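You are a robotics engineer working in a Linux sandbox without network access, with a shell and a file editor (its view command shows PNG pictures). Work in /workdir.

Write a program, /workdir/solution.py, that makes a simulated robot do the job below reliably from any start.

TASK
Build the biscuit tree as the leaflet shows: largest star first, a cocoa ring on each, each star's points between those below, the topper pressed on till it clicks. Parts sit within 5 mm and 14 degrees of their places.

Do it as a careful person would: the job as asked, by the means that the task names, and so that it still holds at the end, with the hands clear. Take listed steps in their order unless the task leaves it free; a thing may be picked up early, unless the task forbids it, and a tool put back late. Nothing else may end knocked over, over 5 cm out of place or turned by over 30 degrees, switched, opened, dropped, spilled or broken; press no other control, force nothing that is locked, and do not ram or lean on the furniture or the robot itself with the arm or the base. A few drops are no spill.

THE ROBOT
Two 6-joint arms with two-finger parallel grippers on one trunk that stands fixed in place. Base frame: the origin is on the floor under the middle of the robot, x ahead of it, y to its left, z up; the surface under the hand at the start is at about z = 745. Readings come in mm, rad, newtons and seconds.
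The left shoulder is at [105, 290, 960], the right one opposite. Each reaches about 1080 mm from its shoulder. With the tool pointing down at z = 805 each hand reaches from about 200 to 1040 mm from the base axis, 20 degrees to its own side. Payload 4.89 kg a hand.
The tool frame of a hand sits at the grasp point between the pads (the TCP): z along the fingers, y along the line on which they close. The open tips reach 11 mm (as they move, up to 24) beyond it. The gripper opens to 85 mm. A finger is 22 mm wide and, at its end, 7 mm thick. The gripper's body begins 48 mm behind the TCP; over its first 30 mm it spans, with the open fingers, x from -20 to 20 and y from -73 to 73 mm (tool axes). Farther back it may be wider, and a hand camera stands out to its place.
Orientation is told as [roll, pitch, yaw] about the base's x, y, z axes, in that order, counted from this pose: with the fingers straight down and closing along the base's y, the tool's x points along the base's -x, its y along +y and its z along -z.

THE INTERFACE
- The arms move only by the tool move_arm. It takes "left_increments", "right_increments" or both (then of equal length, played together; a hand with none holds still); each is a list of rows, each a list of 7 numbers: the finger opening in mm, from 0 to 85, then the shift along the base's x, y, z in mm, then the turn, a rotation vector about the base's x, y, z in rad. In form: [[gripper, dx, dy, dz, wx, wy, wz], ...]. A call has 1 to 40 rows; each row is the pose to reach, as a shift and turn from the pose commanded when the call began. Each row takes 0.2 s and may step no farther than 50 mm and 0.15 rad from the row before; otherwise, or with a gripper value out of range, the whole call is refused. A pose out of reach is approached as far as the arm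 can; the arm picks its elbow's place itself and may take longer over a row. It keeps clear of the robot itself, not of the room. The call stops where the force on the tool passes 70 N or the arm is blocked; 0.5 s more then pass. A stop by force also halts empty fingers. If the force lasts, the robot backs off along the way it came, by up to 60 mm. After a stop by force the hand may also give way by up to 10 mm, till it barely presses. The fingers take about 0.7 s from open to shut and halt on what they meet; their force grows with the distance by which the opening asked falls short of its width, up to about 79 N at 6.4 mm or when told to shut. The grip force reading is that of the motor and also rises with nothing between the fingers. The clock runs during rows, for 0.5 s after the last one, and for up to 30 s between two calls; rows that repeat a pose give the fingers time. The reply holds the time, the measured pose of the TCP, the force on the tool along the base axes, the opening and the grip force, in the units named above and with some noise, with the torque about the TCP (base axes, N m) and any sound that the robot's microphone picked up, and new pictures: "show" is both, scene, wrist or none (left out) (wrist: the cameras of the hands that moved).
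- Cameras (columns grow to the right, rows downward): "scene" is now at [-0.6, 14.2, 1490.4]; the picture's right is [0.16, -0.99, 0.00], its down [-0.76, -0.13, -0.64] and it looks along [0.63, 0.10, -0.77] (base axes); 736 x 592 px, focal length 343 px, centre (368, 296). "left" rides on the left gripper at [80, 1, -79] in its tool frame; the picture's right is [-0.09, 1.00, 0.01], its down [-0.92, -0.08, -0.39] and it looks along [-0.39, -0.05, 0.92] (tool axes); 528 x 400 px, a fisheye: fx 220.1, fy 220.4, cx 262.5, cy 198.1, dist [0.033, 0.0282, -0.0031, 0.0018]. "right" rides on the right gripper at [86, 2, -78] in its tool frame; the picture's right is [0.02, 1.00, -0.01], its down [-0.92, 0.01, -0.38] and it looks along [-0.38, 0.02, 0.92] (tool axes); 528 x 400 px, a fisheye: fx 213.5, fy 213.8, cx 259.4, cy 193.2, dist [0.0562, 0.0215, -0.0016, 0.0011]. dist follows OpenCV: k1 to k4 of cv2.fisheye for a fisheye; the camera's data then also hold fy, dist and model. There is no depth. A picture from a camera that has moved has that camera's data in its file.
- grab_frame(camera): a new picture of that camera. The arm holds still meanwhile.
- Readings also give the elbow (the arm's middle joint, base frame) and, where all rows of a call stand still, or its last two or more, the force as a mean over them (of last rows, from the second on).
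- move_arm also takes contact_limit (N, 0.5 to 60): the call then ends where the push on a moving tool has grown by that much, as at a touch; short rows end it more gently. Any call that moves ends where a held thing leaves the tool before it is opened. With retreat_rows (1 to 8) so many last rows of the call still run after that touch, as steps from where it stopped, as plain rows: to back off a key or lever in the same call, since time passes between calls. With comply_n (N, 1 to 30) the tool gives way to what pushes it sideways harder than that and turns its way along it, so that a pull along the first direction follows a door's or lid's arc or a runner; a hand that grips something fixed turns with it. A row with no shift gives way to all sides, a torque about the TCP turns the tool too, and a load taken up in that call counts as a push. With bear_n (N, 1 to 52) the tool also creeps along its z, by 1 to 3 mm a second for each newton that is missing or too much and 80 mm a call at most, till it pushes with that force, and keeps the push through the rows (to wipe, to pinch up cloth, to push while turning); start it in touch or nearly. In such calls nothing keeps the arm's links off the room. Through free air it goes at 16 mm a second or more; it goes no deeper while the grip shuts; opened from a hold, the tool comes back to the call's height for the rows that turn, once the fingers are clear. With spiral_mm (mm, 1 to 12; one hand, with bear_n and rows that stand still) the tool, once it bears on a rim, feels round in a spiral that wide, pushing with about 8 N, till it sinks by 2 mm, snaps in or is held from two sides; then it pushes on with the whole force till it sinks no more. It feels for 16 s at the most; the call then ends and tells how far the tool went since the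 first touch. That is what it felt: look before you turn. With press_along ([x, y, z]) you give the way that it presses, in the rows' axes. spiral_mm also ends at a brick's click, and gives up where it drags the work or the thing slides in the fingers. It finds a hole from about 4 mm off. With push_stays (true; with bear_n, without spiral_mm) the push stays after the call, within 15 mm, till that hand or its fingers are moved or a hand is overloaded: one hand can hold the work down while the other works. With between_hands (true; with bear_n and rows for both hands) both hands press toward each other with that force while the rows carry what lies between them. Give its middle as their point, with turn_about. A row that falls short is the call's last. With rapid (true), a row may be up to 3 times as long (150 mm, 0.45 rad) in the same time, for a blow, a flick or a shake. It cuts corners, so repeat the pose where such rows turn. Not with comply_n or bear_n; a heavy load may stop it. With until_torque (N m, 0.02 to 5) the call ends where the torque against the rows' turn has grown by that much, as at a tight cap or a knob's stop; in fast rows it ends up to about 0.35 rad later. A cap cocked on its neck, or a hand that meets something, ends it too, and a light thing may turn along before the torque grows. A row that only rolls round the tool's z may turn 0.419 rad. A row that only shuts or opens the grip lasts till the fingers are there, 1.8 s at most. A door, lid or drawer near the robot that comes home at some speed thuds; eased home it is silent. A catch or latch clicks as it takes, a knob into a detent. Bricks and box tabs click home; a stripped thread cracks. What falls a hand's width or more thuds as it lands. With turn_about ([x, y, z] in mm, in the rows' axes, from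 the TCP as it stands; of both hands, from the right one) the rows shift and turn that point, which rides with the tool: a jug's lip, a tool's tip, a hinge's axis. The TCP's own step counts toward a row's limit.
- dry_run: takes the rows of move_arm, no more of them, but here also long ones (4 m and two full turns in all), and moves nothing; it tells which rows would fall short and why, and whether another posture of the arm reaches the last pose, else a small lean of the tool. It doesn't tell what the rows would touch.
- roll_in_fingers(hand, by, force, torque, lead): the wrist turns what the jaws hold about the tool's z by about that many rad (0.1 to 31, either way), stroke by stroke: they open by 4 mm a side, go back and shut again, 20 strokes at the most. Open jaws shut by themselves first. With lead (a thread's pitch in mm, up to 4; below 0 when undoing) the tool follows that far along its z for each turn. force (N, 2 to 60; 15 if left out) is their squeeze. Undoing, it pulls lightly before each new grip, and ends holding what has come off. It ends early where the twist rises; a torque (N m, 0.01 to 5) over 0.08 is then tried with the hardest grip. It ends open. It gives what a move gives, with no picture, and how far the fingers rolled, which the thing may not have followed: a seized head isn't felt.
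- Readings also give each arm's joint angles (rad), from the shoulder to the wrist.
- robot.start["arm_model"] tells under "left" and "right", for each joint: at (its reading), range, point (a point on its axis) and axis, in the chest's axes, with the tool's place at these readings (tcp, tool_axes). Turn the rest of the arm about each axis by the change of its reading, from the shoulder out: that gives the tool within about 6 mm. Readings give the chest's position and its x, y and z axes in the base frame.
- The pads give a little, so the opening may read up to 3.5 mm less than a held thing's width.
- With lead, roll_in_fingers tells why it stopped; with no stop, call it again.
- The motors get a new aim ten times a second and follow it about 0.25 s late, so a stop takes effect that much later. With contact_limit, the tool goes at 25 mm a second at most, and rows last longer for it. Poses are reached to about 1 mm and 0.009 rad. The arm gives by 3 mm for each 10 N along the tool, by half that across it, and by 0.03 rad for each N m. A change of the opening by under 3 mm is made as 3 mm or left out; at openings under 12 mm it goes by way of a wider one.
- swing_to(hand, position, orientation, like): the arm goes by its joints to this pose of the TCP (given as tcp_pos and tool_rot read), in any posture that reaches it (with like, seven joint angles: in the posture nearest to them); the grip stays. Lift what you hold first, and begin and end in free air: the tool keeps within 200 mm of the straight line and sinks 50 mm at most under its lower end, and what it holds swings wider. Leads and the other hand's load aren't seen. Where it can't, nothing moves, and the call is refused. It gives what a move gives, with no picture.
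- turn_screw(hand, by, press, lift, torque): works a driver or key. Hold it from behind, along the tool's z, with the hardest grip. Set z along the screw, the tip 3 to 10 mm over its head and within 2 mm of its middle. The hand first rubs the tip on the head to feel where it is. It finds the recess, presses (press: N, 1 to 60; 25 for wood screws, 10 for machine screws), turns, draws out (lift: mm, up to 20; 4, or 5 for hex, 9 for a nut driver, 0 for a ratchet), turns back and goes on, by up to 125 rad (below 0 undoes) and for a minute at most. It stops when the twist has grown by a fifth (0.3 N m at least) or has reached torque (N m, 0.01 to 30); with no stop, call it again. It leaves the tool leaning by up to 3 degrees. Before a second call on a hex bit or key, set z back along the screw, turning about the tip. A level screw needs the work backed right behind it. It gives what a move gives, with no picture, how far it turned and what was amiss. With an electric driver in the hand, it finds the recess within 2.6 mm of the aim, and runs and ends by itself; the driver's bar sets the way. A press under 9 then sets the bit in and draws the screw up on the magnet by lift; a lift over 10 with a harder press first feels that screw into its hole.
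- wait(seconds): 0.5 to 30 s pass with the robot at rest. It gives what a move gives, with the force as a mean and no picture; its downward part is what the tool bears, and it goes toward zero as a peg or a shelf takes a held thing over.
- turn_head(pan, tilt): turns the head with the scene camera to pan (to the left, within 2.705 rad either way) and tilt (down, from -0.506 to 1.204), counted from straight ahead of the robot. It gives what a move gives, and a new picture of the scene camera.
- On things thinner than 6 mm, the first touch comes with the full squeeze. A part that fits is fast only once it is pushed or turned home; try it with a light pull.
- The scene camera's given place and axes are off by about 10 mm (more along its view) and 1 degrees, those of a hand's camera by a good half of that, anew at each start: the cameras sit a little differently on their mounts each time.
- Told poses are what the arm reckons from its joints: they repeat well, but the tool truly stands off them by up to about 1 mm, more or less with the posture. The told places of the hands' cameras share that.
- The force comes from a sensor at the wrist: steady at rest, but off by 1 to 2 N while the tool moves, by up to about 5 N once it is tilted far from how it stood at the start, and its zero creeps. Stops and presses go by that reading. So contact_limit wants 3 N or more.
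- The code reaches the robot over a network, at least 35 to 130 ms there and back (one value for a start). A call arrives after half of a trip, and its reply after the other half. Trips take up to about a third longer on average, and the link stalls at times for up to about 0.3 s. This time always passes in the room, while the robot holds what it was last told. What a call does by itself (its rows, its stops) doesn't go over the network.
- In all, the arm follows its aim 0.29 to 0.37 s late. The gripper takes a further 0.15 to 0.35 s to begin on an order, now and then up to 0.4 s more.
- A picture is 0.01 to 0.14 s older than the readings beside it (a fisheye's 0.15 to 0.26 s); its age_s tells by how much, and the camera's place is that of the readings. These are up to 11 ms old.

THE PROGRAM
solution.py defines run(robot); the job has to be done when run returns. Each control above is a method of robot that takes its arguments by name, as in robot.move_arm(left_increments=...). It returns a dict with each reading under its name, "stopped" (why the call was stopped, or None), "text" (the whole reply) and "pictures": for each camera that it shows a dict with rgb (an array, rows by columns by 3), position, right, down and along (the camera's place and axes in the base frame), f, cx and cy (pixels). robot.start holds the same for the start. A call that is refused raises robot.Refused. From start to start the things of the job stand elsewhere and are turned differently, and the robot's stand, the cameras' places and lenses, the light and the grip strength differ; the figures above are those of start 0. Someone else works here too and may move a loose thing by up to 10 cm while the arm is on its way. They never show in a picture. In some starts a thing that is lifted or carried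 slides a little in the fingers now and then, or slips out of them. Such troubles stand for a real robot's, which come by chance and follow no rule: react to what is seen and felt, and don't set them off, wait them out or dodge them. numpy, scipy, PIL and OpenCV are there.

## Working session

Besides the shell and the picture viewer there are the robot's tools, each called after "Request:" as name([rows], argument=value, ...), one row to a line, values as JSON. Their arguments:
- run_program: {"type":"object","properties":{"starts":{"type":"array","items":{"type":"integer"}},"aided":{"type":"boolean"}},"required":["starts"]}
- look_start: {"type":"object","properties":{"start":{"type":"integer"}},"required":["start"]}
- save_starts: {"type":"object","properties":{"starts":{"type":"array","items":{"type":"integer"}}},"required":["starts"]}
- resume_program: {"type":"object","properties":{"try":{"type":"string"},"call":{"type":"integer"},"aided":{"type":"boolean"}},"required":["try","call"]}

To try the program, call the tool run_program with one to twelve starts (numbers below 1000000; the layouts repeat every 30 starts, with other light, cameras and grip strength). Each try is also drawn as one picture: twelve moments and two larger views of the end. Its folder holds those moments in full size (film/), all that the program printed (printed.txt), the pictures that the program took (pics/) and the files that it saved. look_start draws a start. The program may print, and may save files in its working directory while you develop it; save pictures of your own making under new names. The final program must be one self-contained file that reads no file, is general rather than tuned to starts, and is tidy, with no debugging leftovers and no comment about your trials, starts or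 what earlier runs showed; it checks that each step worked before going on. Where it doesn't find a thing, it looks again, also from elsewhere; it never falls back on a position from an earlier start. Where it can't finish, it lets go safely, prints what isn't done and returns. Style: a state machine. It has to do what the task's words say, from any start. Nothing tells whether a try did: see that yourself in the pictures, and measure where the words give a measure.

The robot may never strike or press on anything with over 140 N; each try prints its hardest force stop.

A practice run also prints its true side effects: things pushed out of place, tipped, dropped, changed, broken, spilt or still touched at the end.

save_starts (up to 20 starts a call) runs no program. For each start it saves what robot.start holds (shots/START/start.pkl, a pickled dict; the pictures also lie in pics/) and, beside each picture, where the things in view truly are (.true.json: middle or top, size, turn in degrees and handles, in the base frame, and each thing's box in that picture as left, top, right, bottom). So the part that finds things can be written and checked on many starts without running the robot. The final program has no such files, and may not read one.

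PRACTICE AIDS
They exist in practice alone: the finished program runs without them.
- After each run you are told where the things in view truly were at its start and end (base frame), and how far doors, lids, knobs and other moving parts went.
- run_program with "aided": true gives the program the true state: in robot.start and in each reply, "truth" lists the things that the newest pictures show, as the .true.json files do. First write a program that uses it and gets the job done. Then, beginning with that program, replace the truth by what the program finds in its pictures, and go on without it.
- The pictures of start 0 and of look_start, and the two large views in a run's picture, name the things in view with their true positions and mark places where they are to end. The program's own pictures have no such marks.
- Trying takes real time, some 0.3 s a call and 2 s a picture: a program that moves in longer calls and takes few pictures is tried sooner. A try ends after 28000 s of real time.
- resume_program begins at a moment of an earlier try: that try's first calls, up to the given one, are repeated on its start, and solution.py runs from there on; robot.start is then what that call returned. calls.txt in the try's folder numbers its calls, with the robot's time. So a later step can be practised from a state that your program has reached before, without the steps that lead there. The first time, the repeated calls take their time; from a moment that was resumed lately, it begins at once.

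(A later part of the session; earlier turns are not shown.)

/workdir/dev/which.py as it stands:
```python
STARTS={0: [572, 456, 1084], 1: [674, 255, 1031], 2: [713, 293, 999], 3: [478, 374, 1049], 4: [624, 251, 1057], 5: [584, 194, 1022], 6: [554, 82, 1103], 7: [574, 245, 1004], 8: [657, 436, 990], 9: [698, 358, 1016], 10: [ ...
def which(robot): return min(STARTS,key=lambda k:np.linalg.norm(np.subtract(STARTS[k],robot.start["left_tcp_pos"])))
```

```bash
cd /workdir && cat > dev/p22.py <<'EOF'
import collections
PLANS=collections.defaultdict(lambda:({},1))
EOF
./mk.sh dev/hook.py dev/trace.py dev/which.py dev/p22.py dev/faults.py; sed -n 50,58p runs/021_start16/calls.txt | cut -c1-600; sed -n 340,375p src/e_build.py
```

```text
1541 solution.py
50 110.3 s move_arm
51 113.4 s move_arm
52 113.5 s grab_frame
53 117.3 s move_arm
54 118.4 s move_arm
55 119.9 s wait
56 121.0 s move_arm
57 122.4 s move_arm
58 126.1 s move_arm
            grips = star_grips(self.part, self.scale)
        else:
            grips = ring_grips(self.scale, self.tip[2] - self.seat[2])
        on_tree = apart(self.part.top, self.disc) < DISC_RADIUS
        if abs(self.part.top[2] - self.rack_z) < 4 and not on_tree:
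            return grips
        room = self.room_below if apart(self.part.top, self.disc) < 6 else -1.0
        return [replace(grip, below=min(grip.below, room)) for grip in grips]

    def grip_place(self, grip, heading):
        corner = self.part.top - grip.back * direction(heading) + grip.aside * direction(heading + 90)
        corner[2] -= THICKNESS * self.scale + grip.below
        return corner - attitude(heading, grip.lean) @ finger_corner(grip.width)

    def ways_to_grip(self):
        return [(grip, heading) for grip in self.grips()
                for heading in np.arange((self.part.yaw + grip.twist) % grip.step, 360, grip.step)]

    def grip_cost(self, way):
        grip, heading = way
        pose = (self.grip_place(grip, heading), heading, grip.lean)
        return self.awkwardness(*pose) + 10 * self.crowding(underside(*pose, grip.width + 11))

    def locate(self):
        hand = self.work_with(self.hand_for(self.part.top))
        self.visit_stand()
        grip, heading = min(self.ways_to_grip(), key=self.grip_cost)
        rise = 40 + max(0.0, self.rack_z - self.part.top[2])
        hand.opening = WIDE_OPEN
        self.travel(hand, self.grip_place(grip, heading) + rise * UP - 15 * direction(heading), heading, grip.lean)
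        view = hand.look()
        if isinstance(self.part, Ring):
            part = follow_ring(view, self.part, self.scale)
        else:
            part = follow_star(view, self.part)
            if part:
```

Request:
run_program(starts=[12,42,16,46,44,51,62,64], aided=true)

```text
start 12: the program ran to its end; ended at 244 s after 120 calls; force stops 0; side effects: tree topper is still touched; picture: runs/023_start12/film.png
truly, at the start (base frame, mm): iced star biscuit middle [594.0, 171.0, 789.0], turned 69.0 degrees; cocoa ring biscuit middle [557.0, 365.0, 789.0], turned -107.0 degrees; iced star biscuit middle [753.0, 259.0, 789.0], turned -44.0 degrees; cocoa ring biscuit middle [538.0, 307.0, 789.0], turned -107.0 degrees; iced star biscuit middle [677.0, -272.0, 789.0], turned -105.0 degrees; cocoa ring biscuit middle [520.0, 249.0, 789.0], turned -107.0 degrees; iced star biscuit middle [715.0, 124.0, 789.0], turned -37.0 degrees; cocoa ring biscuit middle [489.0, 150.0, 789.0], turned -107.0 degrees; iced star biscuit middle [636.0, 311.0, 789.0], turned -12.0 degrees; cocoa ring biscuit middle [463.0, -268.0, 789.0], turned -82.0 degrees; iced star biscuit middle [576.0, -372.0, 789.0], turned -104.0 degrees; cocoa ring biscuit middle [471.0, -325.0, 789.0], turned -82.0 degrees; iced star biscuit middle [558.0, -270.0, 789.0], turned -16.0 degrees; cocoa ring biscuit middle [479.0, -381.0, 789.0], turned -82.0 degrees; iced star biscuit middle [697.0, -378.0, 789.0], turned -5.0 degrees; cocoa ring biscuit middle [487.0, -438.0, 789.0], turned -82.0 degrees
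truly, at the end (base frame, mm): iced star biscuit middle [664.0, -81.0, 770.0], turned 86.0 degrees; cocoa ring biscuit middle [557.0, 365.0, 789.0], turned -107.0 degrees; iced star biscuit middle [753.0, 259.0, 789.0], turned -44.0 degrees; cocoa ring biscuit middle [538.0, 307.0, 789.0], turned -107.0 degrees; iced star biscuit middle [677.0, -272.0, 789.0], turned -105.0 degrees; cocoa ring biscuit middle [520.0, 249.0, 789.0], turned -107.0 degrees; iced star biscuit middle [715.0, 124.0, 789.0], turned -37.0 degrees; cocoa ring biscuit middle [489.0, 150.0, 789.0], turned -107.0 degrees; iced star biscuit middle [636.0, 311.0, 789.0], turned -12.0 degrees; cocoa ring biscuit middle [463.0, -268.0, 789.0], turned -82.0 degrees; iced star biscuit middle [576.0, -372.0, 789.0], turned -104.0 degrees; cocoa ring biscuit middle [471.0, -325.0, 789.0], turned -82.0 degrees; iced star biscuit middle [558.0, -270.0, 789.0], turned -16.0 degrees; cocoa ring biscuit middle [479.0, -381.0, 789.0], turned -82.0 degrees; iced star biscuit middle [697.0, -378.0, 789.0], turned -5.0 degrees; cocoa ring biscuit middle [488.0, -438.0, 789.0], turned -82.0 degrees
exception

start 42: the program ran to its end; ended at 258 s after 127 calls; force stops 0; side effects: tree topper is still touched; picture: runs/023_start42/film.png
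truly, at the start (base frame, mm): iced star biscuit middle [594.0, 171.0, 789.0], turned 69.0 degrees; cocoa ring biscuit middle [557.0, 365.0, 789.0], turned -107.0 degrees; iced star biscuit middle [753.0, 259.0, 789.0], turned -44.0 degrees; cocoa ring biscuit middle [538.0, 307.0, 789.0], turned -107.0 degrees; iced star biscuit middle [677.0, -272.0, 789.0], turned -105.0 degrees; cocoa ring biscuit middle [520.0, 249.0, 789.0], turned -107.0 degrees; iced star biscuit middle [715.0, 124.0, 789.0], turned -37.0 degrees; cocoa ring biscuit middle [489.0, 150.0, 789.0], turned -107.0 degrees; iced star biscuit middle [636.0, 311.0, 789.0], turned -12.0 degrees; cocoa ring biscuit middle [463.0, -268.0, 789.0], turned -82.0 degrees; iced star biscuit middle [576.0, -372.0, 789.0], turned -104.0 degrees; cocoa ring biscuit middle [471.0, -325.0, 789.0], turned -82.0 degrees; iced star biscuit middle [558.0, -270.0, 789.0], turned -16.0 degrees; cocoa ring biscuit middle [479.0, -381.0, 789.0], turned -82.0 degrees; iced star biscuit middle [697.0, -378.0, 789.0], turned -5.0 degrees; cocoa ring biscuit middle [487.0, -438.0, 789.0], turned -82.0 degrees
truly, at the end (base frame, mm): iced star biscuit middle [665.0, -81.0, 770.0], turned 85.0 degrees; cocoa ring biscuit middle [557.0, 365.0, 789.0], turned -107.0 degrees; iced star biscuit middle [753.0, 259.0, 789.0], turned -44.0 degrees; cocoa ring biscuit middle [538.0, 307.0, 789.0], turned -107.0 degrees; iced star biscuit middle [677.0, -272.0, 789.0], turned -105.0 degrees; cocoa ring biscuit middle [520.0, 249.0, 789.0], turned -107.0 degrees; iced star biscuit middle [715.0, 124.0, 789.0], turned -37.0 degrees; cocoa ring biscuit middle [489.0, 150.0, 789.0], turned -107.0 degrees; iced star biscuit middle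 [636.0, 311.0, 789.0], turned -12.0 degrees; cocoa ring biscuit middle [463.0, -268.0, 789.0], turned -82.0 degrees; iced star biscuit middle [576.0, -372.0, 789.0], turned -104.0 degrees; cocoa ring biscuit middle [471.0, -325.0, 789.0], turned -82.0 degrees; iced star biscuit middle [558.0, -270.0, 789.0], turned -16.0 degrees; cocoa ring biscuit middle [479.0, -381.0, 789.0], turned -82.0 degrees; iced star biscuit middle [697.0, -378.0, 789.0], turned -5.0 degrees; cocoa ring biscuit middle [487.0, -438.0, 789.0], turned -82.0 degrees
exception

start 16: the program ran to its end; ended at 363 s after 178 calls; force stops 0; side effects: none; picture: runs/023_start16/film.png
truly, at the start (base frame, mm): iced star biscuit middle [645.0, 336.0, 791.0], turned 137.0 degrees; cocoa ring biscuit middle [446.0, 430.0, 791.0], turned -104.0 degrees; iced star biscuit middle [493.0, 240.0, 791.0], turned 74.0 degrees; cocoa ring biscuit middle [431.0, 371.0, 791.0], turned -104.0 degrees; iced star biscuit middle [615.0, 200.0, 791.0], turned -113.0 degrees; cocoa ring biscuit middle [416.0, 313.0, 791.0], turned -104.0 degrees; iced star biscuit middle [621.0, -293.0, 791.0], turned 139.0 degrees; cocoa ring biscuit middle [390.0, 214.0, 791.0], turned -104.0 degrees; iced star biscuit middle [527.0, 380.0, 791.0], turned 93.0 degrees; cocoa ring biscuit middle [422.0, -222.0, 791.0], turned -100.0 degrees; iced star biscuit middle [495.0, -355.0, 791.0], turned -43.0 degrees; cocoa ring biscuit middle [412.0, -278.0, 791.0], turned -100.0 degrees; iced star biscuit middle [510.0, -254.0, 791.0], turned -34.0 degrees; cocoa ring biscuit middle [402.0, -334.0, 791.0], turned -100.0 degrees; iced star biscuit middle [607.0, -399.0, 791.0], turned -23.0 degrees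; cocoa ring biscuit middle [392.0, -389.0, 791.0], turned -100.0 degrees
truly, at the end (base frame, mm): iced star biscuit middle [540.0, -36.0, 772.0], turned 77.0 degrees; cocoa ring biscuit middle [446.0, 430.0, 791.0], turned -104.0 degrees; iced star biscuit middle [493.0, 240.0, 791.0], turned 74.0 degrees; cocoa ring biscuit middle [431.0, 371.0, 791.0], turned -104.0 degrees; iced star biscuit middle [615.0, 200.0, 791.0], turned -113.0 degrees; cocoa ring biscuit middle [416.0, 313.0, 791.0], turned -104.0 degrees; iced star biscuit middle [621.0, -293.0, 791.0], turned 139.0 degrees; cocoa ring biscuit middle [390.0, 214.0, 791.0], turned -104.0 degrees; iced star biscuit middle [527.0, 380.0, 791.0], turned 93.0 degrees; cocoa ring biscuit middle [422.0, -222.0, 791.0], turned -100.0 degrees; iced star biscuit middle [495.0, -355.0, 791.0], turned -43.0 degrees; cocoa ring biscuit middle [412.0, -278.0, 791.0], turned -100.0 degrees; iced star biscuit middle [510.0, -254.0, 791.0], turned -34.0 degrees; cocoa ring biscuit middle [402.0, -334.0, 791.0], turned -100.0 degrees; iced star biscuit middle [607.0, -399.0, 791.0], turned -23.0 degrees; cocoa ring biscuit middle [392.0, -389.0, 791.0], turned -100.0 degrees
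LOCATE: the left hand did not get where it was sent
The tree is built and the topper has clicked.

start 46: the program ran to its end; ended at 284 s after 143 calls; force stops 0; side effects: none; picture: runs/023_start46/film.png
truly, at the start (base frame, mm): iced star biscuit middle [645.0, 336.0, 791.0], turned 137.0 degrees; cocoa ring biscuit middle [446.0, 430.0, 791.0], turned -104.0 degrees; iced star biscuit middle [493.0, 241.0, 791.0], turned 74.0 degrees; cocoa ring biscuit middle [431.0, 371.0, 791.0], turned -104.0 degrees; iced star biscuit middle [615.0, 200.0, 791.0], turned -113.0 degrees; cocoa ring biscuit middle [416.0, 313.0, 791.0], turned -104.0 degrees; iced star biscuit middle [621.0, -293.0, 791.0], turned 139.0 degrees; cocoa ring biscuit middle [390.0, 214.0, 791.0], turned -104.0 degrees; iced star biscuit middle [527.0, 380.0, 791.0], turned 93.0 degrees; cocoa ring biscuit middle [422.0, -222.0, 791.0], turned -100.0 degrees; iced star biscuit middle [495.0, -355.0, 791.0], turned -43.0 degrees; cocoa ring biscuit middle [412.0, -278.0, 791.0], turned -100.0 degrees; iced star biscuit middle [510.0, -254.0, 791.0], turned -34.0 degrees; cocoa ring biscuit middle [402.0, -334.0, 791.0], turned -100.0 degrees; iced star biscuit middle [607.0, -398.0, 791.0], turned -23.0 degrees; cocoa ring biscuit middle [392.0, -389.0, 791.0], turned -100.0 degrees
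truly, at the end (base frame, mm): iced star biscuit middle [540.0, -36.0, 772.0], turned 77.0 degrees; cocoa ring biscuit middle [446.0, 430.0, 791.0], turned -104.0 degrees; iced star biscuit middle [493.0, 241.0, 791.0], turned 74.0 degrees; cocoa ring biscuit middle [431.0, 371.0, 791.0], turned -104.0 degrees; iced star biscuit middle [615.0, 200.0, 791.0], turned -113.0 degrees; cocoa ring biscuit middle [416.0, 313.0, 791.0], turned -104.0 degrees; iced star biscuit middle [621.0, -293.0, 791.0], turned 139.0 degrees; cocoa ring biscuit middle [390.0, 214.0, 791.0], turned -104.0 degrees; iced star biscuit middle [527.0, 380.0, 791.0], turned 93.0 degrees; cocoa ring biscuit middle [422.0, -222.0, 791.0], turned -100.0 degrees; iced star biscuit middle [495.0, -355.0, 791.0], turned -43.0 degrees; cocoa ring biscuit middle [412.0, -278.0, 791.0], turned -100.0 degrees; iced star biscuit middle [510.0, -254.0, 791.0], turned -34.0 degrees; cocoa ring biscuit middle [402.0, -334.0, 791.0], turned -100.0 degrees; iced star biscuit middle [607.0, -398.0, 791.0], turned -23.0 degrees; cocoa ring biscuit middle [392.0, -389.0, 791.0], turned -100.0 degrees
The tree is built and the topper has clicked.

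start 44: the program ran to its end; ended at 366 s after 186 calls; force stops 0; side effects: none; picture: runs/023_start44/film.png
truly, at the start (base frame, mm): iced star biscuit middle [630.0, 318.0, 782.0], turned -138.0 degrees; cocoa ring biscuit middle [402.0, 329.0, 782.0], turned -82.0 degrees; iced star biscuit middle [522.0, 166.0, 782.0], turned 169.0 degrees; cocoa ring biscuit middle [410.0, 267.0, 782.0], turned -82.0 degrees; iced star biscuit middle [655.0, 175.0, 782.0], turned 27.0 degrees; cocoa ring biscuit middle [419.0, 205.0, 782.0], turned -82.0 degrees; iced star biscuit middle [474.0, -330.0, 782.0], turned -106.0 degrees; cocoa ring biscuit middle [434.0, 100.0, 782.0], turned -82.0 degrees; iced star biscuit middle [605.0, -264.0, 782.0], turned 34.0 degrees; cocoa ring biscuit middle [397.0, -192.0, 782.0], turned -100.0 degrees; iced star biscuit middle [499.0, 314.0, 782.0], turned -49.0 degrees; cocoa ring biscuit middle [387.0, -250.0, 782.0], turned -100.0 degrees; iced star biscuit middle [489.0, -224.0, 782.0], turned -62.0 degrees; cocoa ring biscuit middle [377.0, -308.0, 782.0], turned -100.0 degrees; iced star biscuit middle [591.0, -374.0, 782.0], turned -47.0 degrees; cocoa ring biscuit middle [367.0, -366.0, 782.0], turned -100.0 degrees
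truly, at the end (base frame, mm): iced star biscuit middle [555.0, -67.0, 763.0], turned 149.0 degrees; cocoa ring biscuit middle [402.0, 329.0, 782.0], turned -82.0 degrees; iced star biscuit middle [522.0, 166.0, 782.0], turned 169.0 degrees; cocoa ring biscuit middle [410.0, 267.0, 782.0], turned -82.0 degrees; iced star biscuit middle [655.0, 175.0, 782.0], turned 27.0 degrees; cocoa ring biscuit middle [419.0, 205.0, 782.0], turned -82.0 degrees; iced star biscuit middle [472.0, -331.0, 782.0], turned -95.0 degrees; cocoa ring biscuit middle [434.0, 100.0, 782.0], turned -82.0 degrees; iced star biscuit middle [605.0, -264.0, 782.0], turned 34.0 degrees; cocoa ring biscuit middle [397.0, -192.0, 782.0], turned -100.0 degrees; iced star biscuit middle [499.0, 314.0, 782.0], turned -49.0 degrees; cocoa ring biscuit middle [387.0, -250.0, 782.0], turned -100.0 degrees; iced star biscuit middle [489.0, -224.0, 782.0], turned -62.0 degrees; cocoa ring biscuit middle [377.0, -308.0, 782.0], turned -100.0 degrees; iced star biscuit middle [591.0, -374.0, 782.0], turned -47.0 degrees; cocoa ring biscuit middle [367.0, -366.0, 782.0], turned -100.0 degrees
The tree is built and the topper has clicked.

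start 51: the program ran to its end; ended at 359 s after 178 calls; force stops 0; side effects: none; picture: runs/023_start51/film.png
truly, at the start (base frame, mm): iced star biscuit middle [555.0, 451.0, 788.0], turned 143.0 degrees; cocoa ring biscuit middle [324.0, 472.0, 788.0], turned -84.0 degrees; iced star biscuit middle [439.0, 302.0, 788.0], turned -73.0 degrees; cocoa ring biscuit middle [330.0, 409.0, 788.0], turned -84.0 degrees; iced star biscuit middle [646.0, -99.0, 788.0], turned 77.0 degrees; cocoa ring biscuit middle [337.0, 346.0, 788.0], turned -84.0 degrees; iced star biscuit middle [529.0, -189.0, 788.0], turned -131.0 degrees; cocoa ring biscuit middle [347.0, 239.0, 788.0], turned -84.0 degrees; iced star biscuit middle [574.0, 305.0, 788.0], turned 52.0 degrees; cocoa ring biscuit middle [426.0, -67.0, 788.0], turned -89.0 degrees; iced star biscuit middle [422.0, 453.0, 788.0], turned 85.0 degrees; cocoa ring biscuit middle [427.0, -127.0, 788.0], turned 68.0 degrees; iced star biscuit middle [524.0, -82.0, 788.0], turned 94.0 degrees; cocoa ring biscuit middle [428.0, -187.0, 788.0], turned -170.0 degrees; iced star biscuit middle [654.0, -211.0, 788.0], turned -177.0 degrees; cocoa ring biscuit middle [430.0, -246.0, 788.0], turned -89.0 degrees
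truly, at the end (base frame, mm): iced star biscuit middle [519.0, 111.0, 769.0], turned 154.0 degrees; cocoa ring biscuit middle [324.0, 472.0, 788.0], turned -84.0 degrees; iced star biscuit middle [439.0, 302.0, 788.0], turned -73.0 degrees; cocoa ring biscuit middle [330.0, 409.0, 788.0], turned -84.0 degrees; iced star biscuit middle [650.0, -97.0, 788.0], turned 86.0 degrees; cocoa ring biscuit middle [337.0, 346.0, 788.0], turned -84.0 degrees; iced star biscuit middle [531.0, -187.0, 788.0], turned -137.0 degrees; cocoa ring biscuit middle [347.0, 239.0, 788.0], turned -84.0 degrees; iced star biscuit middle [574.0, 305.0, 788.0], turned 52.0 degrees; cocoa ring biscuit middle [428.0, -66.0, 788.0], turned -89.0 degrees; iced star biscuit middle [422.0, 453.0, 788.0], turned 85.0 degrees; cocoa ring biscuit middle [429.0, -126.0, 788.0], turned 68.0 degrees; iced star biscuit middle [526.0, -81.0, 788.0], turned 94.0 degrees; cocoa ring biscuit middle [430.0, -185.0, 788.0], turned -170.0 degrees; iced star biscuit middle [655.0, -211.0, 788.0], turned -177.0 degrees; cocoa ring biscuit middle [431.0, -245.0, 788.0], turned -89.0 degrees
The tree is built and the topper has clicked.

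start 62: the program ran to its end; ended at 292 s after 143 calls; force stops 0; side effects: tree topper is still touched; picture: runs/023_start62/film.png
truly, at the start (base frame, mm): iced star biscuit middle [538.0, 336.0, 798.0], turned -29.0 degrees; cocoa ring biscuit middle [413.0, 503.0, 798.0], turned 155.0 degrees; iced star biscuit middle [745.0, -144.0, 798.0], turned 154.0 degrees; cocoa ring biscuit middle [423.0, 439.0, 798.0], turned -82.0 degrees; iced star biscuit middle [648.0, 493.0, 798.0], turned -35.0 degrees; cocoa ring biscuit middle [432.0, 376.0, 798.0], turned -82.0 degrees; iced star biscuit middle [674.0, 347.0, 798.0], turned -49.0 degrees; cocoa ring biscuit middle [448.0, 268.0, 798.0], turned -82.0 degrees; iced star biscuit middle [655.0, -264.0, 798.0], turned 5.0 degrees; cocoa ring biscuit middle [522.0, -173.0, 798.0], turned -73.0 degrees; iced star biscuit middle [513.0, 488.0, 798.0], turned -11.0 degrees; cocoa ring biscuit middle [539.0, -231.0, 798.0], turned -73.0 degrees; iced star biscuit middle [621.0, -161.0, 798.0], turned -7.0 degrees; cocoa ring biscuit middle [556.0, -289.0, 798.0], turned -4.0 degrees; iced star biscuit middle [783.0, -252.0, 798.0], turned -21.0 degrees; cocoa ring biscuit middle [574.0, -346.0, 798.0], turned -73.0 degrees
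truly, at the end (base frame, mm): iced star biscuit middle [639.0, 65.0, 778.0], turned -17.0 degrees; cocoa ring biscuit middle [413.0, 503.0, 798.0], turned 155.0 degrees; iced star biscuit middle [745.0, -144.0, 798.0], turned 154.0 degrees; cocoa ring biscuit middle [423.0, 439.0, 798.0], turned -82.0 degrees; iced star biscuit middle [648.0, 493.0, 798.0], turned -35.0 degrees; cocoa ring biscuit middle [432.0, 376.0, 798.0], turned -82.0 degrees; iced star biscuit middle [674.0, 347.0, 798.0], turned -49.0 degrees; cocoa ring biscuit middle [448.0, 268.0, 798.0], turned -82.0 degrees; iced star biscuit middle [655.0, -264.0, 798.0], turned 5.0 degrees; cocoa ring biscuit middle [522.0, -173.0, 798.0], turned -73.0 degrees; iced star biscuit middle [513.0, 488.0, 798.0], turned -11.0 degrees; cocoa ring biscuit middle [539.0, -231.0, 798.0], turned -73.0 degrees; iced star biscuit middle [621.0, -161.0, 798.0], turned -7.0 degrees; cocoa ring biscuit middle [556.0, -289.0, 798.0], turned -4.0 degrees; iced star biscuit middle [783.0, -252.0, 798.0], turned -21.0 degrees; cocoa ring biscuit middle [574.0, -346.0, 798.0], turned -73.0 degrees
exception

start 64: the program ran to its end; ended at 340 s after 174 calls; force stops 0; side effects: none; picture: runs/023_start64/film.png
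truly, at the start (base frame, mm): iced star biscuit middle [516.0, 198.0, 797.0], turned 31.0 degrees; cocoa ring biscuit middle [408.0, 371.0, 797.0], turned -87.0 degrees; iced star biscuit middle [636.0, 341.0, 797.0], turned -114.0 degrees; cocoa ring biscuit middle [412.0, 308.0, 797.0], turned -87.0 degrees; iced star biscuit middle [681.0, -171.0, 797.0], turned -64.0 degrees; cocoa ring biscuit middle [416.0, 245.0, 797.0], turned -87.0 degrees; iced star biscuit middle [569.0, -267.0, 797.0], turned 2.0 degrees; cocoa ring biscuit middle [422.0, 138.0, 797.0], turned -87.0 degrees; iced star biscuit middle [650.0, 196.0, 797.0], turned -49.0 degrees; cocoa ring biscuit middle [460.0, -151.0, 797.0], turned 115.0 degrees; iced star biscuit middle [505.0, 348.0, 797.0], turned 95.0 degrees; cocoa ring biscuit middle [465.0, -210.0, 797.0], turned -86.0 degrees; iced star biscuit middle [558.0, -161.0, 797.0], turned 140.0 degrees; cocoa ring biscuit middle [469.0, -269.0, 797.0], turned -86.0 degrees; iced star biscuit middle [694.0, -282.0, 797.0], turned 129.0 degrees; cocoa ring biscuit middle [473.0, -328.0, 797.0], turned -86.0 degrees
truly, at the end (base frame, mm): iced star biscuit middle [620.0, -11.0, 777.0], turned 34.0 degrees; cocoa ring biscuit middle [408.0, 371.0, 797.0], turned -87.0 degrees; iced star biscuit middle [636.0, 341.0, 797.0], turned -114.0 degrees; cocoa ring biscuit middle [412.0, 308.0, 797.0], turned -87.0 degrees; iced star biscuit middle [674.0, -171.0, 796.0], turned -77.0 degrees; cocoa ring biscuit middle [416.0, 245.0, 797.0], turned -87.0 degrees; iced star biscuit middle [569.0, -267.0, 797.0], turned 2.0 degrees; cocoa ring biscuit middle [422.0, 138.0, 797.0], turned -87.0 degrees; iced star biscuit middle [650.0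, 196.0, 797.0], turned -49.0 degrees; cocoa ring biscuit middle [460.0, -151.0, 797.0], turned 115.0 degrees; iced star biscuit middle [505.0, 348.0, 797.0], turned 95.0 degrees; cocoa ring biscuit middle [465.0, -210.0, 797.0], turned -86.0 degrees; iced star biscuit middle [558.0, -161.0, 797.0], turned 140.0 degrees; cocoa ring biscuit middle [469.0, -269.0, 797.0], turned -86.0 degrees; iced star biscuit middle [694.0, -282.0, 797.0], turned 129.0 degrees; cocoa ring biscuit middle [473.0, -328.0, 797.0], turned -86.0 degrees
The tree is built and the topper has clicked.
```

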